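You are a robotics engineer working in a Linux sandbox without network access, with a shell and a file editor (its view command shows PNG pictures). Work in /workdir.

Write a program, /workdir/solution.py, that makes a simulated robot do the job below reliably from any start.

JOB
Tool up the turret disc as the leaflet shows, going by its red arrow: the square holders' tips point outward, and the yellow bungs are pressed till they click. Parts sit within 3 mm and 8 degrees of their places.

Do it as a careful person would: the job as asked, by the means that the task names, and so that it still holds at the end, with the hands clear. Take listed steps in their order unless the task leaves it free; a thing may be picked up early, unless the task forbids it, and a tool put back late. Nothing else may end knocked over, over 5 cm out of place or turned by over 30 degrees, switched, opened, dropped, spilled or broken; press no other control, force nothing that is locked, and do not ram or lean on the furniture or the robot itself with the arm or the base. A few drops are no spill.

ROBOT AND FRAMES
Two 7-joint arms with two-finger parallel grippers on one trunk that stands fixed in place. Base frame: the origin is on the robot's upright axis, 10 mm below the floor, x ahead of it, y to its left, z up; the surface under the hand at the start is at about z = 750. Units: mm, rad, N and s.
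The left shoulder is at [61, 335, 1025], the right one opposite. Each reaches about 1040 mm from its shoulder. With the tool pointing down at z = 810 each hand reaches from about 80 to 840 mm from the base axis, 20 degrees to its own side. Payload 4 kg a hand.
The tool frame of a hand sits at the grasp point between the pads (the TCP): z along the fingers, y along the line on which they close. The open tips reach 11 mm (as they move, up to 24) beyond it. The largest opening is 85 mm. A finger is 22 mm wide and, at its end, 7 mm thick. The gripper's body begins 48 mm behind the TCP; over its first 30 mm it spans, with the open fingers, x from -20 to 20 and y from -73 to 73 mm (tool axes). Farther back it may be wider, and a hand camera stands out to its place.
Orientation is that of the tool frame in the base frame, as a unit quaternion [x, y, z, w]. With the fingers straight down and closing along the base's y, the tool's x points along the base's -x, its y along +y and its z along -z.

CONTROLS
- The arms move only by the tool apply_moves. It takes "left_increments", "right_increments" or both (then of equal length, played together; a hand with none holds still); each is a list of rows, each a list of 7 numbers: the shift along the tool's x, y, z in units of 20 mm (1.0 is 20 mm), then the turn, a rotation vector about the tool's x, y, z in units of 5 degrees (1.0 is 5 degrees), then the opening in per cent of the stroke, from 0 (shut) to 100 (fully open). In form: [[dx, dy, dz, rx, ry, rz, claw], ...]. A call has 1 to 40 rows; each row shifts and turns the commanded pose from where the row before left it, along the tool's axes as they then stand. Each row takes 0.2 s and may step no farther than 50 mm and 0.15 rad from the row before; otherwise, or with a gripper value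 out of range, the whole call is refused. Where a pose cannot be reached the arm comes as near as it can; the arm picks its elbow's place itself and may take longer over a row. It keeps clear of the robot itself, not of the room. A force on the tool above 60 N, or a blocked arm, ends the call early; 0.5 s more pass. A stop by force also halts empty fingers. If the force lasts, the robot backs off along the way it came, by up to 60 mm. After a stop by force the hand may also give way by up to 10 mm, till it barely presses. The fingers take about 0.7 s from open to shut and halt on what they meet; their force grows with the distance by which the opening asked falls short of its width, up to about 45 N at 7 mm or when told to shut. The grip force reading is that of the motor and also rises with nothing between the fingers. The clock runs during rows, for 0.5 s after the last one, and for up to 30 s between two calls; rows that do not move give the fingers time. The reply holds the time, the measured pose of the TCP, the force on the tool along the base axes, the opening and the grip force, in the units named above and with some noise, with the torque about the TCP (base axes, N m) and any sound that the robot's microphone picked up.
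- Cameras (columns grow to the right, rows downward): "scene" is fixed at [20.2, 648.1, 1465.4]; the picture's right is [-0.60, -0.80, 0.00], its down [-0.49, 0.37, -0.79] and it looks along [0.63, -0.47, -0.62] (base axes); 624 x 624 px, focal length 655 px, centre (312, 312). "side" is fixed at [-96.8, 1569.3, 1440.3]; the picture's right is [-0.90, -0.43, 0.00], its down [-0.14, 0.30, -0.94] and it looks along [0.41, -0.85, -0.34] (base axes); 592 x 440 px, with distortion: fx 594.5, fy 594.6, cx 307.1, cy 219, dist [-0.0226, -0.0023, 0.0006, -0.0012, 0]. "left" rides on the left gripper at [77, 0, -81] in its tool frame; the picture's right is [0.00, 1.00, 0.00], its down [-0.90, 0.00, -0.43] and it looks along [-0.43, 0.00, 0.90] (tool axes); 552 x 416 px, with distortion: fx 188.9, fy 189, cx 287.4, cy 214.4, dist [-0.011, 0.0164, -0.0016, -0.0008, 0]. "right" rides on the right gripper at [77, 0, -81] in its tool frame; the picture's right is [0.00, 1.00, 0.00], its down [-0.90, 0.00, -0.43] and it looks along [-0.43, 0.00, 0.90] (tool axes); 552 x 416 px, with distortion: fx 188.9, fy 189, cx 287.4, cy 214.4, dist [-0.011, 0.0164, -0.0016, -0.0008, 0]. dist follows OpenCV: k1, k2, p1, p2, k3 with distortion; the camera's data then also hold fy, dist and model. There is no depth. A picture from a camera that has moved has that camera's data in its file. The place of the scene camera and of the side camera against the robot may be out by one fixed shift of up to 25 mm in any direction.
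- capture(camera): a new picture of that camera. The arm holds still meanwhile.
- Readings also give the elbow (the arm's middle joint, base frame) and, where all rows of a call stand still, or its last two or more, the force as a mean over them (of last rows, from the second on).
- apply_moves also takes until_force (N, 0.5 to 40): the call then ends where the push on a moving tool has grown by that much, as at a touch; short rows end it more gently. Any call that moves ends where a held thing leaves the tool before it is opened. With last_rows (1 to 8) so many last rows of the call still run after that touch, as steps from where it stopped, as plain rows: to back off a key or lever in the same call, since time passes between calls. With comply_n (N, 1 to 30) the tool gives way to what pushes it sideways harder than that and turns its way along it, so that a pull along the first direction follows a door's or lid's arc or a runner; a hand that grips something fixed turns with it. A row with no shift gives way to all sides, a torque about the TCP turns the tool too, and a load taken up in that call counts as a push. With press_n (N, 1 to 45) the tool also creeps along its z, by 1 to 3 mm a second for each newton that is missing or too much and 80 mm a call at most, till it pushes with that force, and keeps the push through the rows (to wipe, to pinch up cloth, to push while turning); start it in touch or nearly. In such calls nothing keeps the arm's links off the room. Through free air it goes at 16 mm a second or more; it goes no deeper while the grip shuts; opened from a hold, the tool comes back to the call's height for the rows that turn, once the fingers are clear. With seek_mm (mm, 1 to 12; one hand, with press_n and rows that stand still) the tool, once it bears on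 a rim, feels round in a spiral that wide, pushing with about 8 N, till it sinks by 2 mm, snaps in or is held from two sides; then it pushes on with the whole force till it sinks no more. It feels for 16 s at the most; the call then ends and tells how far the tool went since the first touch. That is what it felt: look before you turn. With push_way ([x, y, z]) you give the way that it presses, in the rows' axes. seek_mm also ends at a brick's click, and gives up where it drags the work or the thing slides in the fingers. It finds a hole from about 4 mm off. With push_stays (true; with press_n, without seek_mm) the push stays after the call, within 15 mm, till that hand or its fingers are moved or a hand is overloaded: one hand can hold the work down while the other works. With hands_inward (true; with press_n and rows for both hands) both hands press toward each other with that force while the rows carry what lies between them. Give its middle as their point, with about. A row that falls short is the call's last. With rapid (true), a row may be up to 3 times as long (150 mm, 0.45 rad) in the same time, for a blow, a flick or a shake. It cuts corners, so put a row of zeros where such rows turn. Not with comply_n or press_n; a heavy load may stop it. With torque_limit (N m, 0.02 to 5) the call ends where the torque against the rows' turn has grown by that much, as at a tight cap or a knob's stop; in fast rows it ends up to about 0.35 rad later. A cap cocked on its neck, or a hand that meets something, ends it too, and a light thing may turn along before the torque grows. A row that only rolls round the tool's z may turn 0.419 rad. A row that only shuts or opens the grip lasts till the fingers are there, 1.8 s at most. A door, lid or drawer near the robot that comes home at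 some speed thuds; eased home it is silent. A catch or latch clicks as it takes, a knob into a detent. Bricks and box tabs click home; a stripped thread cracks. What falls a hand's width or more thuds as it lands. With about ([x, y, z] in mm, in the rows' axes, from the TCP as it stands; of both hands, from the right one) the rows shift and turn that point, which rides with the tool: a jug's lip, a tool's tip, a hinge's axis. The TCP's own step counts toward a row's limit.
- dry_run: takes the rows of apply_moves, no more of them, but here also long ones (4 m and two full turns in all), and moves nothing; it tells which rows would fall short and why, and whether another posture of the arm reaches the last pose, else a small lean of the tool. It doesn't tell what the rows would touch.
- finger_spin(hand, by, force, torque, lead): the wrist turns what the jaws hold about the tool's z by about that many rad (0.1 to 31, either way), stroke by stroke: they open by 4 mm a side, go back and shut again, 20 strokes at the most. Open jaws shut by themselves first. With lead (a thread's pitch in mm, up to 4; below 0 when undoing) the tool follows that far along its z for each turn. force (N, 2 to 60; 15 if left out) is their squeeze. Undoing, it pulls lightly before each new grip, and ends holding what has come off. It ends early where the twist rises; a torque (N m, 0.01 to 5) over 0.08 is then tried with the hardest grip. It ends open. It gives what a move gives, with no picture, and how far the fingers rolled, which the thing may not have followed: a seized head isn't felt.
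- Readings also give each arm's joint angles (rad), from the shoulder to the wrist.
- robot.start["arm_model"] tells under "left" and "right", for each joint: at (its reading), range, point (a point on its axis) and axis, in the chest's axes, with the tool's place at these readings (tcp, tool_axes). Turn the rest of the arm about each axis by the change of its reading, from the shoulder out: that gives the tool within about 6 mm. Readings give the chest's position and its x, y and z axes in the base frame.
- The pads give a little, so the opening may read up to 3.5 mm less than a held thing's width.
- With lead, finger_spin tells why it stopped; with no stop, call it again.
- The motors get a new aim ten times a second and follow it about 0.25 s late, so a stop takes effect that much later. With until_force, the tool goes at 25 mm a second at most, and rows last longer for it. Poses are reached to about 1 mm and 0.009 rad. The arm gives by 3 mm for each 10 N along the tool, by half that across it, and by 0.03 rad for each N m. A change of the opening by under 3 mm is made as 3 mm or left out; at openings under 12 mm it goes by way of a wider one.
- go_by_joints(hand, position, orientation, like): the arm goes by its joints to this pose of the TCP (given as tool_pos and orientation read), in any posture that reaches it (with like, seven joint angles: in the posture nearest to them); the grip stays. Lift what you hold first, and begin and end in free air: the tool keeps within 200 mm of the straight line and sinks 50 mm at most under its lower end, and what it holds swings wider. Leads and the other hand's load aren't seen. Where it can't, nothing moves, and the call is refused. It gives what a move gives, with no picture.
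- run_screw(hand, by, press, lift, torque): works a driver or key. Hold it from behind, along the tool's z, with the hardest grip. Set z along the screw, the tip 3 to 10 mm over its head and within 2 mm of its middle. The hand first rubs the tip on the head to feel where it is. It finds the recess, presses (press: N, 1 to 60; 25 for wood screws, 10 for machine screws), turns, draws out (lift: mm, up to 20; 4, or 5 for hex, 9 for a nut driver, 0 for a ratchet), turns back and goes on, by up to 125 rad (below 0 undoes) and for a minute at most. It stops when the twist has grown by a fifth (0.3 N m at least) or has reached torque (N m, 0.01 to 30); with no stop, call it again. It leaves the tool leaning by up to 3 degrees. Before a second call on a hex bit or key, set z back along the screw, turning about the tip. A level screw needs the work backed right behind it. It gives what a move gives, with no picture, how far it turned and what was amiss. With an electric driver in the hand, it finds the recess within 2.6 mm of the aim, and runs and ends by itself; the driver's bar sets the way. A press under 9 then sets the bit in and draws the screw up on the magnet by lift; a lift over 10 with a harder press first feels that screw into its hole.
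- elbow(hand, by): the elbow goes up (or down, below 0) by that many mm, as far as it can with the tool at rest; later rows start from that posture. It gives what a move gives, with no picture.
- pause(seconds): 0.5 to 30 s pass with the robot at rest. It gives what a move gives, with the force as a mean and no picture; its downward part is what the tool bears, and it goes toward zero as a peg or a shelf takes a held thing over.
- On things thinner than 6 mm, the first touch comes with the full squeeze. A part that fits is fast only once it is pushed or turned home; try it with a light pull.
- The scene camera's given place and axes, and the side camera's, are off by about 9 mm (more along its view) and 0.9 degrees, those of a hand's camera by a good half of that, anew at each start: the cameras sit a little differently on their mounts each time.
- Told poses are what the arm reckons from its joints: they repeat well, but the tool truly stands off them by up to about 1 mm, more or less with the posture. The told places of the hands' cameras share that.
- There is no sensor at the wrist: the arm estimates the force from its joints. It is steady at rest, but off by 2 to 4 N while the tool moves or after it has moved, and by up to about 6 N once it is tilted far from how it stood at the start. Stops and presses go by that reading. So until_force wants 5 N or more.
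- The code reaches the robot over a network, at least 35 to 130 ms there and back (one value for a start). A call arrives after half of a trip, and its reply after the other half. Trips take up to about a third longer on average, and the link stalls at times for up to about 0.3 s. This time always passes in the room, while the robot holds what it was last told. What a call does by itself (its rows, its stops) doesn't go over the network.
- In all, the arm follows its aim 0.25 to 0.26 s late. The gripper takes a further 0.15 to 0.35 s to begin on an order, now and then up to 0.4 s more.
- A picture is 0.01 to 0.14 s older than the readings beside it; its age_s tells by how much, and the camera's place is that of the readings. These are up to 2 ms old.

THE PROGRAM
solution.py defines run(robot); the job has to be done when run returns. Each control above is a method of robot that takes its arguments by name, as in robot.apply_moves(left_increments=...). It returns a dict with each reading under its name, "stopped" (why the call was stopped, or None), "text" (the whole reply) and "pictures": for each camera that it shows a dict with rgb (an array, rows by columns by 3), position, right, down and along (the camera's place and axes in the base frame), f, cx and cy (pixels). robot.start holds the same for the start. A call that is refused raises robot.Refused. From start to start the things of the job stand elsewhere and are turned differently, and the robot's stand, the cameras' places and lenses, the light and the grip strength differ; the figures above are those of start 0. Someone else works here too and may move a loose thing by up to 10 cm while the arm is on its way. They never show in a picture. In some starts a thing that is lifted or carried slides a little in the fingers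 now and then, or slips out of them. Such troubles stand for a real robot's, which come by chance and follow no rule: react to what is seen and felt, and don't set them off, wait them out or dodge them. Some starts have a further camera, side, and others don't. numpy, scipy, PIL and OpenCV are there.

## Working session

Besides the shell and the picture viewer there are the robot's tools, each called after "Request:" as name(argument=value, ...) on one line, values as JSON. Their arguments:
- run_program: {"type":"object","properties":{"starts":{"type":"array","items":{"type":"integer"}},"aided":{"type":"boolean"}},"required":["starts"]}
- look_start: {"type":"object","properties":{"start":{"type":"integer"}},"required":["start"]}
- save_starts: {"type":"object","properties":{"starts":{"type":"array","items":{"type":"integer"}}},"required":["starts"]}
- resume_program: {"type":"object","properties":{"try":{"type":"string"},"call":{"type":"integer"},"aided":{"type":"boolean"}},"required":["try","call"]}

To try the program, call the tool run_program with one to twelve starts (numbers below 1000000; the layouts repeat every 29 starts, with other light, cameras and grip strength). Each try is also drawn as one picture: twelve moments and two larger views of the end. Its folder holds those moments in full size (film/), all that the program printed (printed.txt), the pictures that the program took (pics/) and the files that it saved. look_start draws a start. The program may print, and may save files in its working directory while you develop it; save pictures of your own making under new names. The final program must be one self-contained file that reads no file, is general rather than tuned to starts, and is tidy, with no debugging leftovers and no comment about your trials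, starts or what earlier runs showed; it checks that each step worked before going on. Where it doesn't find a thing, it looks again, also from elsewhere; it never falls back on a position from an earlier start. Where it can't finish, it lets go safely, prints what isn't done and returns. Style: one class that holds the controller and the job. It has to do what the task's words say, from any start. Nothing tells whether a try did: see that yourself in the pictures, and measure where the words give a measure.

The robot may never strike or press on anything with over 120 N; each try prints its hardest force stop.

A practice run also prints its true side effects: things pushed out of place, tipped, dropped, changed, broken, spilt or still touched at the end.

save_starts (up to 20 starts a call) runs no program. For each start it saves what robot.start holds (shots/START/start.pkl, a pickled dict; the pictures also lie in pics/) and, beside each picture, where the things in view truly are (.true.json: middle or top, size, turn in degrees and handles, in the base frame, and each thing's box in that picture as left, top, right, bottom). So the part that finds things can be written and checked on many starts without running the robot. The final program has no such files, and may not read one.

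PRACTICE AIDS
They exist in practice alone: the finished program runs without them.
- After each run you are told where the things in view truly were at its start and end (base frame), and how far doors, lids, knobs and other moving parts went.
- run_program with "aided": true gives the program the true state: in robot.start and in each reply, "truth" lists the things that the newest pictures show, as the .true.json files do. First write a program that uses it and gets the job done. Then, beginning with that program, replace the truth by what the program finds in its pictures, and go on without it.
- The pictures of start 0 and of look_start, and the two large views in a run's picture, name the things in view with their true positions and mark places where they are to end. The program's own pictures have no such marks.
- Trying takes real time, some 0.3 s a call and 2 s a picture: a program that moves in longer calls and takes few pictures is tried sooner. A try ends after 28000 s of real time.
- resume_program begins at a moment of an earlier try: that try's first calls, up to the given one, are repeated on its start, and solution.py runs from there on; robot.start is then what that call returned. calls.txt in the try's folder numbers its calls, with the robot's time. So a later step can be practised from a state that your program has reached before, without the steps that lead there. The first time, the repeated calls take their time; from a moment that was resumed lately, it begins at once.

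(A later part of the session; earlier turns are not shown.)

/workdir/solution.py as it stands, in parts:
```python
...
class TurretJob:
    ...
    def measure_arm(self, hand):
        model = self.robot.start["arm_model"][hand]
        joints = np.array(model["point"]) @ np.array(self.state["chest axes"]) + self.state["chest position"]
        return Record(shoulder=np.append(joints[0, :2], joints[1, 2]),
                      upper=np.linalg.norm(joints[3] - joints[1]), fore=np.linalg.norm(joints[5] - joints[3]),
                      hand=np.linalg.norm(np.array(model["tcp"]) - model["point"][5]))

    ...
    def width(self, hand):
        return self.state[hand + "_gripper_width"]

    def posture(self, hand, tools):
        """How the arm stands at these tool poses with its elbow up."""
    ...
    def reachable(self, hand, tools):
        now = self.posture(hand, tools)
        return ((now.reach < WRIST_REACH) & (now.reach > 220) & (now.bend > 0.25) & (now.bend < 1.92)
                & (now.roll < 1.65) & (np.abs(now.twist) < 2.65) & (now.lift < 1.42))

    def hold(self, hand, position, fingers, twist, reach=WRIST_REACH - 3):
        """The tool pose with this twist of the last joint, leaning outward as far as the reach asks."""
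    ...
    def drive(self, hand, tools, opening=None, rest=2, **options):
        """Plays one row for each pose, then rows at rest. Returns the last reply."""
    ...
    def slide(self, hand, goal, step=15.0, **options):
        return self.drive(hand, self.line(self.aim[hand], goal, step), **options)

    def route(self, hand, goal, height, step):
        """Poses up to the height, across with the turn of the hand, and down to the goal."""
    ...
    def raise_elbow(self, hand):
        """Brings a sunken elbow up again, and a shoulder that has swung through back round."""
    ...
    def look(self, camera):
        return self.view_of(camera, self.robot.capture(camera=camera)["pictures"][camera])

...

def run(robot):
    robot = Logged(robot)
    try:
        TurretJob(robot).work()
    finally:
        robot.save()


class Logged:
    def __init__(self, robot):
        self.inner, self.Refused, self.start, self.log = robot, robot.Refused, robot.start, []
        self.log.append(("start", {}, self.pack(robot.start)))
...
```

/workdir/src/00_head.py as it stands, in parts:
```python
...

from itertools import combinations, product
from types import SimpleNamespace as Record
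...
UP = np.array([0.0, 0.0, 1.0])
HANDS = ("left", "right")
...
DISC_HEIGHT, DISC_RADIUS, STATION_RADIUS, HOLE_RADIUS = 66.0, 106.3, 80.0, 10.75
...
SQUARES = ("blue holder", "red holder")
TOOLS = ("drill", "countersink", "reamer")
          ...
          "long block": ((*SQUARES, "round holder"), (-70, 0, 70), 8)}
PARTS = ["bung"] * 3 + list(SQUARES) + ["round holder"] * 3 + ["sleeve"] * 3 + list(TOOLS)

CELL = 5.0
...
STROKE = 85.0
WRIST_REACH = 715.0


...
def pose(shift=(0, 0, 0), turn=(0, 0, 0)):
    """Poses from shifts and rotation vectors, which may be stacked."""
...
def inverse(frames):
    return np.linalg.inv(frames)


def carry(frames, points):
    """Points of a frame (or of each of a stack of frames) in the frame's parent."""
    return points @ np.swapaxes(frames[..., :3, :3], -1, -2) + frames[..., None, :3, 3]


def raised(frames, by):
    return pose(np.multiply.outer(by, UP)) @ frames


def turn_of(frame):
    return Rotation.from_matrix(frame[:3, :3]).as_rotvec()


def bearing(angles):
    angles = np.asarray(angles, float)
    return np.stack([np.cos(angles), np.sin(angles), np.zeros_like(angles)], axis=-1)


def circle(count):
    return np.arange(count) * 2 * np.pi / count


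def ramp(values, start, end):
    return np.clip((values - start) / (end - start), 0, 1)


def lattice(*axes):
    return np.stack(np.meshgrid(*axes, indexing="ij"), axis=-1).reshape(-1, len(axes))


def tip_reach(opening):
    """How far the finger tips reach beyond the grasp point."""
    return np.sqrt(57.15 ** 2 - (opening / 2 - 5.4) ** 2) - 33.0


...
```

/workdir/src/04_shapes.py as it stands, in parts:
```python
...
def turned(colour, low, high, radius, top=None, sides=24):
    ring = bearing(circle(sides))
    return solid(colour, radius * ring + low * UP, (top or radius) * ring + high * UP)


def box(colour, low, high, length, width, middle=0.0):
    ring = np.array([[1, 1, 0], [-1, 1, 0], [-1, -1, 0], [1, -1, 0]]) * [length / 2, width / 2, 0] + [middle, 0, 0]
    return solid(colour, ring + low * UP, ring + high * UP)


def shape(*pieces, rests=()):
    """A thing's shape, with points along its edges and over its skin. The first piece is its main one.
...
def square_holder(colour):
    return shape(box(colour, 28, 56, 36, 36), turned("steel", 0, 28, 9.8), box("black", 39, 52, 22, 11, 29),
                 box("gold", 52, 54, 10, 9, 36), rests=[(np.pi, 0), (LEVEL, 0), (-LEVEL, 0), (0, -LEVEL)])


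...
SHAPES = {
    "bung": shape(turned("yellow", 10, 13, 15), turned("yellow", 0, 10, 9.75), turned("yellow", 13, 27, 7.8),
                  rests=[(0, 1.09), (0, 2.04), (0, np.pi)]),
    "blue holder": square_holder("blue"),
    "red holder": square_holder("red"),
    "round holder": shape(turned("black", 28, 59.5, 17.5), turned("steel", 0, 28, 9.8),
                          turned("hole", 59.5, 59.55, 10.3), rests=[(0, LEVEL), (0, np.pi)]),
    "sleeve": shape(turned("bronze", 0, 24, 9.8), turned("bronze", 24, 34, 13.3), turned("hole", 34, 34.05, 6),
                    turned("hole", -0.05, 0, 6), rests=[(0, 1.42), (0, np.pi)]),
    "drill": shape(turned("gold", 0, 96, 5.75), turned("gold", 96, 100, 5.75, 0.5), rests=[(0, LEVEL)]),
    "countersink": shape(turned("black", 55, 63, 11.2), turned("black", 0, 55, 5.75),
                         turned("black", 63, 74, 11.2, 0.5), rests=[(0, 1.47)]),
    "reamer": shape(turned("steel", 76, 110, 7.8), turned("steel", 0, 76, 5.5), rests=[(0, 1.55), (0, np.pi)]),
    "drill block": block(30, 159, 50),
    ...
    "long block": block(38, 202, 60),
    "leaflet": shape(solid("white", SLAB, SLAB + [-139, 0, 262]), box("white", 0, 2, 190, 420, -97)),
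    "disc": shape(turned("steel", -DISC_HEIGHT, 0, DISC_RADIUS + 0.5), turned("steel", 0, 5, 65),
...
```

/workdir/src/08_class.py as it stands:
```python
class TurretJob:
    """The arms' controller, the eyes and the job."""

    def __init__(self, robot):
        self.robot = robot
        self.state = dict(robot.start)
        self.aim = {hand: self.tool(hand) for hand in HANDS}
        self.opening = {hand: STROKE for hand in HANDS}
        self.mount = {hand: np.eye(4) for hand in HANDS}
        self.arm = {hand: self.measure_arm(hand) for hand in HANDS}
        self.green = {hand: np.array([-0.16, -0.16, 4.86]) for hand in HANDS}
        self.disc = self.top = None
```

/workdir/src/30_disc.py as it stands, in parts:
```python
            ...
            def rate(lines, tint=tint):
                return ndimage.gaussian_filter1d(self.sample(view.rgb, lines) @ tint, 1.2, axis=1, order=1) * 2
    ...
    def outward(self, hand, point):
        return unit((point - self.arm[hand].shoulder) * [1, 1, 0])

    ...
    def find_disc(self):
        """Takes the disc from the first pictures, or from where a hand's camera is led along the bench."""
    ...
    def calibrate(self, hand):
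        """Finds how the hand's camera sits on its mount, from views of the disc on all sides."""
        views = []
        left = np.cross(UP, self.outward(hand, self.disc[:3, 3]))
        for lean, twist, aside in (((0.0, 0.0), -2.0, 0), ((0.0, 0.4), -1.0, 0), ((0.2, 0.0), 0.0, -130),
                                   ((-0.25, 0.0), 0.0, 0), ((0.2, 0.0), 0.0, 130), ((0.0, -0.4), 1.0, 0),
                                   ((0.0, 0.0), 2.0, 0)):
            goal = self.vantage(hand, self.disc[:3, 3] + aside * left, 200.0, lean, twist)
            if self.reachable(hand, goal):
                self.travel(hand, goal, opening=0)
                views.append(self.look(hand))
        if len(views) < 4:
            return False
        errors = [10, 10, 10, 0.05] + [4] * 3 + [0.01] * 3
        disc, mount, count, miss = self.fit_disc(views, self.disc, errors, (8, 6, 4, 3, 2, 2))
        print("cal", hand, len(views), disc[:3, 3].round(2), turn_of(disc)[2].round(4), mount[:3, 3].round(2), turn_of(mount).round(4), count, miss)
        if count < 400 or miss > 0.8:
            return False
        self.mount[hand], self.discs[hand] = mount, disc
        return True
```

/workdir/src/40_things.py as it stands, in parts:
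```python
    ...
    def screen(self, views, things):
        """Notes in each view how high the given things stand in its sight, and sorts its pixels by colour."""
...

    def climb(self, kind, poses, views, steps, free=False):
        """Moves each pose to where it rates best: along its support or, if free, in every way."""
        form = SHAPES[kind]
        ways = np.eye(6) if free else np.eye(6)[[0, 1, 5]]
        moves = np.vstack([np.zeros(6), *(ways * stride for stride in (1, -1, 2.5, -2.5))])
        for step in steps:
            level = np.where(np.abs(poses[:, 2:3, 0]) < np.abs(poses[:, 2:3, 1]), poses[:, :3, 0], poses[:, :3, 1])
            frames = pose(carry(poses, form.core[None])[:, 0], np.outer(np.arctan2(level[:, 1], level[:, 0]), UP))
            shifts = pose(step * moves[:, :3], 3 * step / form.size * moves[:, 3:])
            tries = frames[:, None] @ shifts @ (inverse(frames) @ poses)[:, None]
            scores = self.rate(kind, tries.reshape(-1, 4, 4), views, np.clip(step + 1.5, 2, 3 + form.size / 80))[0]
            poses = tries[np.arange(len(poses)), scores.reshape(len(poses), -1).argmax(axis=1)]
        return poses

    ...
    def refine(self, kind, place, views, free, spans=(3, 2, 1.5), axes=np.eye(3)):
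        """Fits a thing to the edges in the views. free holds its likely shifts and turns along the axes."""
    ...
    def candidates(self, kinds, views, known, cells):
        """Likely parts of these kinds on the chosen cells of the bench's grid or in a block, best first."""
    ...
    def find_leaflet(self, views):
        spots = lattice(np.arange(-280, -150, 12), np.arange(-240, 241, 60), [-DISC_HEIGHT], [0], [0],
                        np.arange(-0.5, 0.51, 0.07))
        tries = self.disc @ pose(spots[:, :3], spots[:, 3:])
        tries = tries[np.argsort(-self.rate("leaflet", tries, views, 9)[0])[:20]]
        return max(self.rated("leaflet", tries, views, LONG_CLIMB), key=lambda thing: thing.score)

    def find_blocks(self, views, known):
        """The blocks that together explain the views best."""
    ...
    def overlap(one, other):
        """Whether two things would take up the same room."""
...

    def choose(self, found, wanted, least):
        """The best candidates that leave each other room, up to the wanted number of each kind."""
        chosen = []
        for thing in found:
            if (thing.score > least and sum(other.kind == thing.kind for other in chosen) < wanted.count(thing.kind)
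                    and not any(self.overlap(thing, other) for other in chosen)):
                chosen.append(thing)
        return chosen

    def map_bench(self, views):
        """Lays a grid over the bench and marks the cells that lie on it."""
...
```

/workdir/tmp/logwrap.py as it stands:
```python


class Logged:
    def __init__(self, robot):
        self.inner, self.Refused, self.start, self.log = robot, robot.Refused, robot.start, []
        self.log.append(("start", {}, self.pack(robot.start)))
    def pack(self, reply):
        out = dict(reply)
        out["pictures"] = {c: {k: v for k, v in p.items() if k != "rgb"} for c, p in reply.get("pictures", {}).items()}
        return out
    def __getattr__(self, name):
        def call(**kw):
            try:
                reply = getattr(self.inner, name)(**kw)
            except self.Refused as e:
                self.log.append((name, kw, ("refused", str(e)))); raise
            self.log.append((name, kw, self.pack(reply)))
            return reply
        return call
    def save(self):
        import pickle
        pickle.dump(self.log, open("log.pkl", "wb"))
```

```bash
cd /workdir && python - <<'E'
import re
def sub(f,a,b,n=1):
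    s=open(f).read(); assert a in s,(f,a); open(f,'w').write(s.replace(a,b) if n==0 else s.replace(a,b,n))
f='src/04_shapes.py'
sub(f,'''box(colour, 28, 56, 36, 36), turned("steel", 0, 28, 9.8), box("black", 39, 52, 22, 11, 29),
                 box("gold", 52, 54, 10, 9, 36)''','''box(colour, 30, 56, 36, 36), turned("steel", 0, 30, 9.75), box("black", 39, 51, 22, 11, 29),
                 box("gold", 51, 53.5, 10, 9, 36)''')
sub(f,'''turned("yellow", 10, 13, 15), turned("yellow", 0, 10, 9.75), turned("yellow", 13, 27, 7.8),
''','''turned("yellow", 10, 13, 15), turned("yellow", 0, 10, 9.75), turned("yellow", 13, 27, 7.8),
''')
sub(f,'''turned("black", 28, 59.5, 17.5), turned("steel", 0, 28, 9.8),
                          turned("hole", 59.5, 59.55, 10.3)''','''turned("black", 30, 60, 17.6), turned("steel", 0, 30, 9.75),
                          turned("hole", 60, 60.05, 10.2)''')
sub(f,'turned("bronze", 0, 24, 9.8)','turned("bronze", 0, 24, 9.7)')
sub(f,'turned("black", 55, 63, 11.2), turned("black", 0, 55, 5.75),\n                         turned("black", 63, 74, 11.2, 0.5)','turned("black", 55, 63, 10.9), turned("black", 0, 55, 5.75),\n                         turned("black", 63, 74, 10.9, 0.5)')
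sub(f,'turned("steel", 76, 110, 7.8), turned("steel", 0, 76, 5.5)','turned("steel", 76, 110, 7.6), turned("steel", 0, 76, 5.75)')
sub(f,'''    "leaflet":''','''    "station": shape(turned("hole", -0.05, 0, HOLE_RADIUS)),
    "leaflet":''')
open('src/06_grasps.py','w').write('''

def hand_skin(opening):
    """Points over the hand in the tool's frame, and for each the first of the MARGINS that it has to keep."""
    sections = np.concatenate([np.linspace(one, other, int((one[0] - other[0]) / 8) + 2)
                               for link in finger_links(opening) for one, other in zip(link, link[1:])])
    fingers = [lattice((-half, 0, half), np.outer((-1, 1), (inner, (inner + outer) / 2, outer)).ravel(), [z])
               for z, inner, outer, half in sections]
    body = [48 * bearing(circle(18)) + z * UP for z in range(-76, -320, -20)]
    body += [lattice(*(np.linspace(low, high, int((high - low) / 17) + 2) for low, high in spans)) for spans in MOUNTED]
    points = np.concatenate(fingers + body)
    return points, np.digitize(-points[:, 2], (20, 44))


@cache
def grasps(kind):
    """The ways to hold a part between the pads: tool poses in its frame, widths, and costs for weak holds."""
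    form, rows = SHAPES[kind], []
    for piece, spin in product(form.pieces if form.round else form.pieces[:1], circle(1 if form.round else 4)):
        (low, high), (radius, upper) = piece.rings[:, 0, 2], piece.rings[:, 0, 0]
        if high - low < 7 or radius != upper:
            continue
        tip = tip_reach(2 * radius)
        face = lattice([0] if form.round else np.arange(-radius, radius) + 0.5, [0], np.arange(low, high) + 0.5)
        skin = carry(pose(turn=-spin * UP), form.skin[::2])
        proud = np.abs(skin[:, 1]) > radius + 0.7
        for pitch in circle(24):
            corner = PAD * (abs(np.cos(pitch)) + abs(np.sin(pitch)))
            sides = np.maximum(corner - radius + np.array([2, 4.5]), 0) if form.round else np.array([8, corner + 7.5])
            anchors = lattice(np.unique([0, *sides, *-sides]), [0], np.linspace(low - 8, high + 8, 27))
            tools = pose(anchors, (0, np.pi + pitch, 0)) @ pose((PAD - tip) * UP)
            touch, near = carry(inverse(tools), face), carry(inverse(tools), skin)
            touch = ramp(np.maximum(np.abs(touch[..., 0]) - PAD, np.abs(touch[..., 2] - tip + 17) - 17), 0.5, -0.5)
            lengths = touch.sum(axis=1) ** (1 if form.round else 0.5)
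            pinched = proud & (np.abs(near[..., 0]) < PAD + 1.5) & (near[..., 2] < tip + 1.5)
            good = (lengths > 5.5) & ~(pinched | (near[..., 2] < -40)).any(axis=1)
            costs = 8 / np.clip(lengths, 1, 24) + np.abs(anchors[:, 0]) / 40
            rows += [(pose(turn=spin * UP) @ tool, 2 * radius, cost) for tool, cost in zip(tools[good], costs[good])]
    tools, widths, costs = map(np.array, zip(*rows))
    return Record(tools=tools, widths=widths, costs=costs, opening=2 * form.pieces[0].rings[0, 0, 0] + 11)
''')
f='src/00_head.py'
sub(f,'from itertools','from functools import cache\nfrom itertools')
sub(f,'''PARTS = ["bung"] * 3 + list(SQUARES) + ["round holder"] * 3 + ["sleeve"] * 3 + list(TOOLS)
''','''
# The leaflet's panels in their order: which part goes to which station. Station 1 is at the arrow's tip.
PANELS = ([("bung", 3), ("bung", 6), ("bung", 8)],
          [("blue holder", 5), ("red holder", 1)],
          [("round holder", 2), ("round holder", 4), ("round holder", 7)],
          [("sleeve", 2), ("sleeve", 4), ("sleeve", 7)],
          [("drill", 2), ("countersink", 4), ("reamer", 7)])
STEPS = [step for panel in PANELS for step in panel]
# For each part: what takes it, and how high that thing's mouth and the seated part's foot are over the disc.
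SEATS = {"bung": ("station", 0, -10), "sleeve": ("round holder", 30, 6),
         **dict.fromkeys((*SQUARES, "round holder"), ("station", 0, -30)),
         **dict.fromkeys(TOOLS, ("sleeve", 40, 6))}
''')
sub(f,'''WRIST_REACH = 715.0
''','''PAD = 11.0
WRIST_REACH = 715.0
# The palm and what is mounted on a hand, as boxes in the tool's frame.
MOUNTED = (((-20, 20), (-32, 32), (-46, -45)), ((45, 108), (-22, 22), (-120, -66)),
           ((45, 88), (-46, 46), (-185, -142)), ((-63, -45), (-25, 25), (-132, -80)))
# Gaps between the hand and the things around it, and what a plan is charged for keeping no wider one.
MARGINS, MARGIN_COSTS = (2, 4, 8, 14), np.array([np.inf, 1.0, 0.4, 0.1, 0.0])
''')
sub('src/30_disc.py','count, miss)\n        if count','count, miss)  #D\n        if count')
sub('src/30_disc.py','print("cal", hand, len(views), disc[:3, 3].round(2), turn_of(disc)[2].round(4), mount[:3, 3].round(2), turn_of(mount).round(4), count, miss)','self.say("cal", hand=hand, n=len(views), disc=disc, mount=mount, count=count, miss=miss)')
f='src/40_things.py'
sub(f,'''    def climb(self, kind, poses, views, steps, free=False):
        """Moves each pose to where it rates best: along its support or, if free, in every way."""
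        form = SHAPES[kind]
        ways = np.eye(6) if free else np.eye(6)[[0, 1, 5]]
        moves = np.vstack([np.zeros(6), *(ways * stride for stride in (1, -1, 2.5, -2.5))])
''','''    def climb(self, kind, poses, views, steps, ways=(0, 1, 5), axes=None):
        """Moves each pose to where it rates best. ways picks among the three shifts and the three turns."""
        form = SHAPES[kind]
        moves = np.vstack([np.zeros(6), *(np.eye(6)[list(ways)] * stride for stride in (1, -1, 2.5, -2.5))])
''')
sub(f,'''            shifts = pose(step''','''            if axes is not None:
                frames[:, :3, :3] = axes
            shifts = pose(step''')
open('src/08_class.py','w').write('''

class TurretJob:
    """The arms' controller, the eyes and the job."""

    def __init__(self, robot):
        self.robot = robot
        self.state = dict(robot.start)
        self.aim = {hand: self.tool(hand) for hand in HANDS}
        self.opening = {hand: STROKE for hand in HANDS}
        self.mount = {hand: np.eye(4) for hand in HANDS}
        self.arm = {hand: self.measure_arm(hand) for hand in HANDS}
        self.green = {hand: np.array([-0.16, -0.16, 4.86]) for hand in HANDS}
        self.parked = self.held = self.disc = self.relief = None
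        self.chart = self.grid = self.top = self.bare = None
        self.discs, self.seated = {}, {}
        self.fixed, self.loose = [], []
''')
open('src/50_room.py','w').write('''
    # -------------------------------------------------------------- moving among the things

    def things(self, but=None):
        return [thing for thing in (*self.fixed, *self.seated.values(), *self.loose) if thing is not but]

    @staticmethod
    def relief_cells(points):
        cells = np.clip((points[..., :2] + (0, 1200)) / 2 + 0.5, 0, (699, 1199)).astype(int)
        return cells[..., 0], cells[..., 1]

    def map_heights(self, but=None):
        """Maps how high the things stand, once for each of the margins."""
        heights = np.full((700, 1200), self.bench, "f")
        points = np.concatenate([carry(thing.pose, SHAPES[thing.kind].skin) for thing in self.things(but)])
        np.maximum.at(heights, self.relief_cells(points), points[:, 2])
        heights = cv2.morphologyEx(heights, cv2.MORPH_CLOSE, np.ones((3, 3), np.uint8))
        self.relief = np.array([cv2.dilate(heights, cv2.getStructuringElement(cv2.MORPH_ELLIPSE, (gap + 1, gap + 1)))
                                for gap in MARGINS])

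    def crowding(self, tools, opening):
        """What it costs to lower the hand to these poses, for coming near to things."""
        points, least = hand_skin(opening)
        points = carry(tools, points)
        xs, ys = self.relief_cells(points)
        return MARGIN_COSTS[sum((points[..., 2] > self.relief[np.maximum(least, margin), xs, ys] + 1.4).all(axis=-1)
                                for margin in range(len(MARGINS)))]

    def safe_height(self, tools, opening):
        """How high the grasp point has to be to pass over these poses, with what the hand holds."""
        if self.relief is None:
            return -np.inf
        points = hand_skin(opening)[0]
        if self.held:
            points = np.vstack([points, carry(self.held.pose, SHAPES[self.held.kind].skin[::5])])
        points = carry(tools, points)
        floor = np.maximum(self.relief[-1][self.relief_cells(points)], self.bench + SHAPES["reamer"].height) + 16
        return np.max(floor - points[..., 2] + tools[:, None, 2, 3])

    def park(self, hand):
        if self.parked != hand:
            spot = self.arm[hand].shoulder + 400 * bearing(0.7 if hand == "left" else -0.7) - 25 * UP
            self.cross(hand, self.hold(hand, spot, -UP, 0.0))
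            self.parked = hand

    def cross(self, hand, goal, opening=None):
        step = 30.0 if self.held else 45.0
        height = self.safe_height(np.array([self.aim[hand], *self.route(hand, goal, -np.inf, 15.0)]),
                                  max(self.opening[hand], opening or 0, self.width(hand)))
        reply = self.drive(hand, self.route(hand, goal, height, step), opening)
        miss = np.linalg.norm((goal - self.tool(hand))[:3, 3])
        if reply["stopped"] or miss > 3: self.say("!cross", hand=hand, miss=miss, text=reply["text"][-300:])  #D
        self.raise_elbow(hand)
        return miss < 6

    def travel(self, hand, goal, opening=None):
        """Takes the hand over all things to the goal, with the other one out of its way. Tells if it got there."""
        self.park(HANDS[hand == "left"])
        return self.cross(hand, goal, opening)

    def nearest_hand(self, point):
        return min(self.discs, key=lambda hand: np.linalg.norm(point - self.arm[hand].shoulder))

    def look_from(self, hand, goal):
        """A list with the view from this pose, or from as far above it as is safe; empty if it is out of reach."""
        goal = raised(goal, max(self.safe_height(goal[None], 0) - goal[2, 3], 0))
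        goal = self.hold(hand, goal[:3, 3], goal[:3, 2], self.posture(hand, goal).twist)
        if not self.reachable(hand, goal) or goal[2, 2] > -0.5:
            return []
        self.travel(hand, goal, 0)
        return [self.look(hand)]

    def survey(self):
        """Leads the cameras along the whole bench and lists what is on it."""
        stops = [(165 - 225 * (k % 2), y, 150 + 15 * (k % 2)) for k, y in enumerate(range(-450, 451, 75))]
        views = []
        for spot in sorted(carry(self.disc, np.array(stops)), key=lambda spot: self.nearest_hand(spot) == self.parked):
            hand = self.nearest_hand(spot)
            out = self.outward(hand, spot)
            lean = np.interp(out @ (spot - self.arm[hand].shoulder), (330, 600), (0, 0.35))
            views += (self.look_from(hand, self.hold(hand, spot, lean * out - UP, 0.0))
                      or self.look_from(hand, self.hold(hand, spot + 60 * out, -UP, 0.0)))
        seated = list(self.seated.values())
        self.fixed = [Record(kind="disc", pose=self.disc)]
        self.screen(views, self.fixed + seated)
        self.map_bench(views)
        self.fixed.append(self.find_leaflet(views))
        self.screen(views, self.fixed + seated)
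        self.fixed += self.find_blocks(views, self.fixed)
        self.screen(views, self.fixed + seated)
        wanted = [kind for kind, station in STEPS if (kind, station) not in self.seated]
        found = self.candidates(sorted(set(wanted)), views, self.fixed, self.top)
        self.loose = self.choose(found, wanted, 0.25, seated)
        self.say("survey", views=len(views), fixed=self.fixed, loose=self.loose, wanted=len(wanted))  #D
        self.map_heights()
''')
sub('src/40_things.py','def choose(self, found, wanted, least):','def choose(self, found, wanted, least, known=()):')
sub('src/40_things.py','not any(self.overlap(thing, other) for other in chosen)):','not any(self.overlap(thing, other) for other in (*chosen, *known))):')
open('src/60_plan.py','w').write('''
    # -------------------------------------------------------------- planning

    def strain(self, hand, tools, lift):
        """What these tool poses cost for being awkward; without bound if the arm can't rise from them by lift."""
        costs = np.full(tools.shape[:-2], np.inf)
        likely = (tools[..., 2, 2] < -0.4) & (np.abs(tools[..., 2, 1]) < 0.3)
        tools = tools[likely]
        now = self.posture(hand, tools)
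        cost = (1.4 * np.arccos(np.minimum(-tools[:, 2, 2], 1)) ** 2 + 15 * tools[:, 2, 1] ** 2
                + 0.02 * now.twist ** 2 + 0.15 * ramp(now.reach, WRIST_REACH - 25, WRIST_REACH))
        costs[likely] = np.where(self.reachable(hand, tools) & self.reachable(hand, raised(tools, lift)), cost, np.inf)
        return costs

    @staticmethod
    def alike(kind, place):
        """The poses in which a part looks the same as in this one."""
        return place @ pose(turn=np.outer(circle(24 if SHAPES[kind].round else 1), UP))

    def plan(self, hand, part, goals):
        """The cheapest way for this hand to take the part to one of the goals, or None."""
        holds, starts, best = grasps(part.kind), self.alike(part.kind, part.pose), None
        picks = self.strain(hand, starts @ holds.tools[:, None], 50)
        usable = np.flatnonzero(np.isfinite(picks.min(axis=1)))
        picks, puts = picks[usable], self.strain(hand, goals @ holds.tools[usable, None], 75)
        own = holds.costs[usable] + 0.1 * (hand == self.parked)
        bounds = own + picks.min(axis=1) + puts.min(axis=1)
        for k in np.argsort(bounds):
            if bounds[k] >= (best.cost if best else np.inf):
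                break
            grasp = holds.tools[usable[k]]
            for costs, poses in ((puts[k], goals), (picks[k], starts)):
                costs[np.isfinite(costs)] += self.crowding(poses[np.isfinite(costs)] @ grasp, holds.opening)
                if np.isinf(costs.min()):
                    break
            cost = own[k] + picks[k].min() + puts[k].min()
            if cost < (best.cost if best else np.inf):
                best = Record(hand=hand, part=part, grasp=grasp, width=holds.widths[usable[k]], cost=cost,
                              start=starts[picks[k].argmin()], goal=goals[puts[k].argmin()], goals=goals)
        return best

    def seat(self, hand, kind, station):
        """Where a part belongs, as this hand's camera has measured the disc."""
        foot = SEATS[kind][2] if kind in SEATS else 0
        return self.discs[hand] @ pose(turn=(station - 1) * np.pi / 4 * UP) @ pose((STATION_RADIUS, 0, foot))
''')
sub('src/06_grasps.py','def hand_skin','@cache\ndef hand_skin')
open('src/70_job.py','w').write('''
    # -------------------------------------------------------------- handling

    def sight(self, thing, place, view, steps, free, ways=(0, 1, 5), axes=None):
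        """Fits a thing near the given place in one view. Returns its pose and how well it rates there."""
        others = self.things(thing)
        if self.held and thing is not self.held:
            others.append(Record(kind=self.held.kind, pose=view.tool @ self.held.pose))
        self.screen([view], others)
        place = self.climb(thing.kind, place[None], [view], steps, ways, axes)[0]
        place = self.refine(thing.kind, place, [view], np.array(free), axes=np.eye(3) if axes is None else axes)
        return place, self.rate(thing.kind, place[None], [view])[0][0]

    def rise(self, hand, by):
        return self.slide(hand, raised(self.aim[hand], by), 10.0)

    def holding(self, hand):
        if self.held and abs(self.width(hand) - self.held.width + 1) > 4:
            self.say("!lost", width=self.width(hand), text=self.state["text"][-200:])  #D
            self.held = None
        return self.held is not None

    def pick(self, plan):
        """Looks at the part from just above it, takes it and lifts it. Tells whether the hand has it."""
        hand, part, form = plan.hand, plan.part, SHAPES[plan.part.kind]
        opening, tool = grasps(part.kind).opening, plan.start @ plan.grasp
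        gap = carry(part.pose, form.corners)[:, 2].max() + 20 - carry(tool, hand_skin(opening)[0])[:, 2].min()
        self.map_heights()
        if not self.travel(hand, raised(tool, gap), opening):
            return False
        spins = not form.round or abs(part.pose[2, 2]) < 0.99
        place, score = self.sight(part, plan.start, self.look(hand), (2, 1.2, 0.6), [2, 2, 0, 0, 0, 0.1 * spins],
                                  (0, 1, 5)[:2 + spins])
        self.say("sight", kind=part.kind, place=place, score=score, shift=(place - plan.start)[:3, 3])  #D
        if score < 0.25 or np.linalg.norm((place - plan.start)[:3, 3]) > 8:
            return False
        tool = place @ plan.grasp
        self.slide(hand, raised(tool, gap - 14))
        if self.slide(hand, tool, 5.0, until_force=12)["stopped"] and (self.tool(hand) - tool)[2, 3] > 3:
            self.say("!blocked", short=(self.tool(hand) - tool)[2, 3])  #D
            self.slide(hand, raised(tool, gap))
            return False
        self.drive(hand, [], 0, rest=4)
        miss = (inverse(self.tool(hand)) @ tool)[:3, 3] * (1, 0, 1)
        self.held = Record(kind=part.kind, pose=pose(miss) @ inverse(plan.grasp), width=plan.width)
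        self.say("grip", width=self.width(hand), want=plan.width, miss=miss)  #D
        if not self.holding(hand):
            self.drive(hand, [], opening, rest=4)
        self.loose = [thing for thing in self.loose if thing is not part]
        self.map_heights()
        self.rise(hand, 50)
        return self.holding(hand)

    def check_hold(self, view):
        """Finds how the part sits between the pads now."""
        place, score = self.sight(self.held, view.tool @ self.held.pose, view, (), [1, 0, 1, 0, 0.02, 0], (0, 2, 4),
                                  view.tool[:3, :3])
        new = inverse(view.tool) @ place
        self.say("hold", kind=self.held.kind, old=self.held.pose, new=new, score=score, shift=(new - self.held.pose)[:3, 3], turn=turn_of(new @ inverse(self.held.pose))[1])  #D
        self.held.pose = new

    def insert(self, hand, kind, seat):
        """Lowers the held part into its seat, feeling for the hole if it meets the rim. Tells if it is home."""
        tool, depth = seat @ inverse(self.held.pose), SEATS[kind][1] - SEATS[kind][2]
        self.slide(hand, raised(tool, depth + 5), 10.0)
        reply = self.slide(hand, raised(tool, -8), 3.0, until_force=9)
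        for spiral in (4, 7, 0):
            short = (self.tool(hand) - tool)[2, 3]
            self.say("in", off=(self.tool(hand) - tool)[:3, 3], force=np.array(reply[hand + "_ft_force"]), heard=reply.get("heard"), stop=str(reply["stopped"])[28:75])  #D
            if "snap" in reply["text"] if kind == "bung" else short < 3:
                return True
            if spiral and self.holding(hand):
                reply = self.drive(hand, [], rest=3, press_n=40 if kind == "bung" else 15, seek_mm=spiral,
                                   push_way=(-tool[2, :3]).tolist())
        return False

    def fit(self, plan, station):
        """Takes a part to its station. Tells whether it sits there."""
        hand, kind = plan.hand, plan.part.kind
        if not self.pick(plan):
            return False
        self.check_hold(self.look(hand))
        taker, mouth, foot = SEATS[kind]
        self.travel(hand, raised(plan.goal @ inverse(self.held.pose), mouth - foot + 42))
        if not self.holding(hand):
            return False
        view = self.look(hand)
        self.check_hold(view)
        nominal = self.seat(hand, taker, station)
        place, score = self.sight(self.seated.get((taker, station), Record(kind=taker)), raised(nominal, 0), view, (), [1, 1, 0, 0, 0, 0])
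        self.say("taker", kind=taker, place=place, score=score, shift=(place - nominal)[:3, 3])  #D
        seat = pose((place - nominal)[:3, 3]) @ plan.goal
        home = self.insert(hand, kind, seat)
        self.drive(hand, [], grasps(kind).opening, rest=4)
        self.held = None
        self.rise(hand, 60)
        part = Record(kind=kind, pose=self.seat(hand, kind, station))
        place, score = self.sight(part, seat, self.look(hand), (), [0.3, 0.3, 5, 0, 0, 0.1 * (kind in SQUARES)])
        self.say("seated", kind=kind, place=place, score=score, shift=(place - seat)[:3, 3], home=home)  #D
        self.seated[kind, station] = part
        self.map_heights()
        return True

    def best_plan(self, steps):
        """The cheapest way to do one of these steps, and its station."""
        best = (None, None)
        for part in self.loose:
            stations = [station for kind, station in steps if kind == part.kind][:1]
            if stations:
                self.map_heights(but=part)
            for hand, station in product(self.discs, stations):
                plan = self.plan(hand, part, self.alike(part.kind, self.seat(hand, part.kind, station)))
                if plan and (not best[0] or plan.cost < best[0].cost):
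                    best = (plan, station)
        return best

    def work(self):
        first = self.find_disc()
        for hand in (first, HANDS[first == "left"]):
            if np.linalg.norm((self.disc[:3, 3] - self.arm[hand].shoulder)[:2]) < 880 and self.calibrate(hand):
                self.disc = self.discs[first]
        self.survey()
        for panel in PANELS:
            for _ in range(len(panel) + 2):
                steps = [step for step in panel if step not in self.seated]
                if not steps:
                    break
                plan, station = self.best_plan(steps[:1])
                if not plan:
                    self.say("!noplan", steps=str(steps))  #D
                    return
                self.say("plan", kind=plan.part.kind, station=station, hand=plan.hand, cost=plan.cost, tilt=np.degrees(np.arccos(-plan.grasp[2, 2])), plan=plan)  #D
                if not self.fit(plan, station):
                    self.survey()
        for hand in HANDS:
            self.park(hand)
''')
open('src/90_run.py','w').write('''

def run(robot):
    robot = Logged(robot)  #D
    try:  #D
        TurretJob(robot).work()  #D
    finally:  #D
        robot.save()  #D
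    return  #D
    TurretJob(robot).work()
''')
s=open('tmp/logwrap.py').read()
s+='''

def _say(self, tag, **kw):
    import copy, time
    log = getattr(self.robot, "log", None)
    def short(v):
        if isinstance(v, (float, np.floating)): return "%.2f" % v if abs(v) > 0.1 else "%.3f" % v
        if isinstance(v, np.ndarray): return " ".join("%.1f" % x for x in v) if v.ndim == 1 and len(v) < 8 else None
        if isinstance(v, list): return str(len(v))
        if isinstance(v, Record): return None
        return str(v).replace("\\n", " | ")
    line = "%s t=%.0f c%d " % (tag, self.state["t"], sum(e[0] != "say" for e in log or [0][:0]) - 1) + " ".join("%s=%s" % (k, short(v)) for k, v in kw.items() if short(v) is not None)
    if log is None:
        print(line); return
    log.append(("say", tag, copy.deepcopy(dict(kw, line=line, world={k: getattr(self, k) for k in ("mount", "disc", "discs", "seated", "fixed", "loose", "held", "parked", "aim", "opening", "green")}, grid=(self.chart, self.top, self.bare) if tag == "survey" else None))))
    with open("notes.txt", "a") as f: f.write(line + "\\n")
    if tag[0] == "!": print(line[:150])


TurretJob.say = _say
'''
open('tmp/logwrap.py','w').write(s)
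open('build.sh','w').write('''#!/bin/sh
cd /workdir
if [ "$1" = final ]; then cat src/*.py | grep -v '#D$' > solution.py; else cat src/*.py tmp/logwrap.py $1 > solution.py; fi
python -c "import solution"
''')
E
chmod +x build.sh && ./build.sh && python - <<'E'
import solution as M,time
for k in set(k for k,s in M.STEPS):
    t=time.time(); g=M.grasps(k); print(k,len(g.tools),g.opening,round(time.time()-t,2))
print(len(M.hand_skin(40)[0]))
E
```

```text
countersink 3293 32.8 0.05
drill 1746 22.5 0.03
round holder 2362 46.2 0.05
red holder 7002 47.0 0.33
sleeve 3370 30.4 0.05
reamer 2980 26.2 0.06
bung 375 41.0 0.03
blue holder 7002 47.0 0.28
870
```

```bash
cd /workdir && sed -i 's/opening=2 \* form.pieces\[0\].rings\[0, 0, 0\] + 11/opening=np.ptp(form.corners[:, 1]) + 11/' src/06_grasps.py && ./build.sh
```

```text
(no output)
```

Request:
run_program(starts=[3,4,6], aided=true)

```text
start 3: the program ran to its end; ended at 287 s after 137 calls; force stops 0; side effects: none; picture: runs/011_start3/film.png
truly, at the start (base frame, mm): roughing holder middle [530.0, 471.0, 763.0], turned -112.0 degrees; finishing holder middle [433.0, 179.0, 763.0], turned 155.0 degrees; round holder middle [631.0, 470.0, 764.0], turned 141.0 degrees; reducing sleeve middle [781.0, 156.0, 751.0], turned -4.0 degrees; coated drill middle [779.0, -36.0, 789.0], turned -104.0 degrees; round holder middle [724.0, 331.0, 772.0], turned -56.0 degrees; reducing sleeve middle [678.0, -322.0, 751.0], turned -52.0 degrees; countersink middle [506.0, 63.0, 771.0], turned 24.0 degrees; round holder middle [624.0, 257.0, 764.0], turned -88.0 degrees; reducing sleeve middle [494.0, 111.0, 751.0], turned -39.0 degrees; reamer middle [751.0, -143.0, 794.0], turned -104.0 degrees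; station bung middle [615.0, -69.0, 748.0], turned 62.0 degrees; station bung middle [522.0, -52.0, 748.0], turned 40.0 degrees; station bung middle [594.0, -128.0, 748.0], turned -78.0 degrees; short nylon block middle [510.0, 320.0, 753.0], turned -82.0 degrees; long nylon block middle [724.0, 331.0, 753.0], turned -56.0 degrees
truly, at the end (base frame, mm): roughing holder middle [530.0, 471.0, 763.0], turned -112.0 degrees; finishing holder middle [500.0, 179.0, 763.0], turned 180.0 degrees; round holder middle [631.0, 470.0, 764.0], turned 141.0 degrees; reducing sleeve middle [781.0, 156.0, 751.0], turned -4.0 degrees; coated drill middle [779.0, -36.0, 789.0], turned -104.0 degrees; round holder middle [724.0, 331.0, 772.0], turned -56.0 degrees; reducing sleeve middle [678.0, -322.0, 751.0], turned -52.0 degrees; countersink middle [506.0, 63.0, 771.0], turned 24.0 degrees; round holder middle [624.0, 257.0, 764.0], turned -88.0 degrees; reducing sleeve middle [494.0, 111.0, 751.0], turned -39.0 degrees; reamer middle [751.0, -143.0, 794.0], turned -104.0 degrees; station bung middle [687.0, 149.0, 804.0], turned 120.0 degrees; station bung middle [650.0, 6.0, 804.0], turned 51.0 degrees; station bung middle [575.0, 134.0, 804.0], turned -57.0 degrees; short nylon block middle [510.0, 320.0, 753.0], turned -82.0 degrees; drill block middle [765.0, -90.0, 749.0], turned -104.0 degrees
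!noplan t=287 c137 steps=[('blue holder', 5), ('red holder', 1)]

start 4: the program ran to its end; ended at 711 s after 319 calls; force stops 0; side effects: none; picture: runs/011_start4/film.png
truly, at the start (base frame, mm): roughing holder middle [529.0, 196.0, 772.0], turned -19.0 degrees; finishing holder middle [495.0, 74.0, 772.0], turned 87.0 degrees; round holder middle [869.0, 211.0, 781.0], turned -126.0 degrees; reducing sleeve middle [533.0, -459.0, 760.0], turned 39.0 degrees; coated drill middle [674.0, -318.0, 798.0], turned -90.0 degrees; round holder middle [677.0, 135.0, 773.0], turned 16.0 degrees; reducing sleeve middle [632.0, 56.0, 760.0], turned 97.0 degrees; countersink middle [825.0, -65.0, 780.0], turned -122.0 degrees; round holder middle [788.0, 98.0, 781.0], turned -126.0 degrees; reducing sleeve middle [759.0, -249.0, 760.0], turned 171.0 degrees; reamer middle [673.0, -428.0, 803.0], turned -90.0 degrees; station bung middle [500.0, -268.0, 756.0], turned -10.0 degrees; station bung middle [600.0, -248.0, 756.0], turned 76.0 degrees; station bung middle [457.0, -356.0, 756.0], turned 53.0 degrees; short nylon block middle [608.0, 160.0, 762.0], turned -98.0 degrees; drill block middle [674.0, -373.0, 758.0], turned -90.0 degrees
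truly, at the end (base frame, mm): roughing holder middle [575.0, -87.0, 808.0], turned 171.0 degrees; finishing holder middle [756.0, -115.0, 808.0], turned -9.0 degrees; round holder middle [677.0, -22.0, 809.0], turned -137.0 degrees; reducing sleeve middle [601.0, -148.0, 832.0], turned 76.0 degrees; coated drill middle [674.0, -318.0, 798.0], turned -90.0 degrees; round holder middle [713.0, -165.0, 809.0], turned 17.0 degrees; reducing sleeve middle [713.0, -165.0, 832.0], turned 39.0 degrees; countersink middle [825.0, -65.0, 780.0], turned -122.0 degrees; round holder middle [601.0, -149.0, 809.0], turned -164.0 degrees; reducing sleeve middle [740.0, -375.0, 755.0], turned 171.0 degrees; reamer middle [673.0, -428.0, 803.0], turned -90.0 degrees; station bung middle [730.0, -53.0, 813.0], turned 13.0 degrees; station bung middle [618.0, -37.0, 819.0], turned 37.0 degrees; station bung middle [653.0, -180.0, 815.0], turned 82.0 degrees; short nylon block middle [608.0, 160.0, 762.0], turned -98.0 degrees; long nylon block middle [828.0, 155.0, 762.0], turned -126.0 degrees
!cross t=100 c36 hand=left miss=3.01 text=.0 | right_finger_force: 33.6 | right_joint angles: [-0.414, 0.271, 0.374, 1.709, -0.105, 1.187, 0.117] | ri
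!lost t=211 c84 width=0.000 text=tion: [0.2, -0.0, 1025.1] | chest axes: [[1.0, 0.0, -0.0001], [0.0, 1.0, 0.0], [0.0001, 0.0, 1.0]] | stopped in row 7
!cross t=290 c127 hand=left miss=4.22 text= 0.0 | right_finger_force: 23.9 | right_joint angles: [-0.41, 0.269, 0.377, 1.71, -0.105, 1.185, 0.115] | r
!cross t=403 c166 hand=right miss=249.31 text=.0, -97.7, 1239.0] | right joints allow a turn about the tool's z of: [4.712, -1.745] | chest position: 
!lost t=403 c166 width=0.000 text=[0.1, -0.0, 1025.1] | chest axes: [[1.0, 0.0, 0.0], [0.0, 1.0, 0.0], [0.0, 0.0, 1.0]] | heard: thud | stopped in row
!lost t=676 c292 width=0.000 text=st position: [0.1, -0.0, 1025.1] | chest axes: [[1.0, 0.0, 0.0], [0.0, 1.0, 0.0], [0.0, 0.0, 1.0]] | stopped in row 
!noplan t=710 c319 steps=[('sleeve', 7)]

start 6: the program ran to its end; ended at 827 s after 379 calls; force stops 0; side effects: none; picture: runs/011_start6/film.png
truly, at the start (base frame, mm): roughing holder middle [377.0, 405.0, 780.0], turned -149.0 degrees; finishing holder middle [413.0, 345.0, 780.0], turned -149.0 degrees; round holder middle [544.0, 675.0, 773.0], turned 144.0 degrees; reducing sleeve middle [584.0, 92.0, 760.0], turned -16.0 degrees; coated drill middle [857.0, 138.0, 797.0], turned -83.0 degrees; round holder middle [428.0, 516.0, 773.0], turned -5.0 degrees; reducing sleeve middle [689.0, 140.0, 760.0], turned -172.0 degrees; countersink middle [695.0, 42.0, 780.0], turned -107.0 degrees; round holder middle [466.0, 282.0, 773.0], turned -147.0 degrees; reducing sleeve middle [525.0, 146.0, 760.0], turned -112.0 degrees; reamer middle [871.0, 28.0, 803.0], turned -83.0 degrees; station bung middle [605.0, -9.0, 756.0], turned 76.0 degrees; station bung middle [744.0, -119.0, 756.0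], turned 23.0 degrees; station bung middle [661.0, -85.0, 756.0], turned -31.0 degrees; short nylon block middle [405.0, 381.0, 762.0], turned -59.0 degrees; long nylon block middle [526.0, 532.0, 762.0], turned -59.0 degrees
truly, at the end (base frame, mm): roughing holder middle [536.0, 216.0, 808.0], turned -149.0 degrees; finishing holder middle [692.0, 311.0, 808.0], turned 31.0 degrees; round holder middle [595.0, 186.0, 809.0], turned 89.0 degrees; reducing sleeve middle [595.0, 185.0, 832.0], turned -4.0 degrees; coated drill middle [595.0, 185.0, 862.0], turned -91.0 degrees; round holder middle [572.0, 331.0, 809.0], turned -22.0 degrees; reducing sleeve middle [692.0, 244.0, 832.0], turned -142.0 degrees; countersink middle [691.0, 244.0, 850.0], turned -96.0 degrees; round holder middle [691.0, 244.0, 809.0], turned 171.0 degrees; reducing sleeve middle [573.0, 331.0, 832.0], turned -9.0 degrees; reamer middle [871.0, 28.0, 803.0], turned -83.0 degrees; station bung middle [656.0, 195.0, 813.0], turned 11.0 degrees; station bung middle [535.0, 282.0, 816.0], turned 31.0 degrees; station bung middle [633.0, 341.0, 812.0], turned -91.0 degrees; long nylon block middle [526.0, 532.0, 762.0], turned -59.0 degrees; short nylon block middle [405.0, 381.0, 762.0], turned -59.0 degrees
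```

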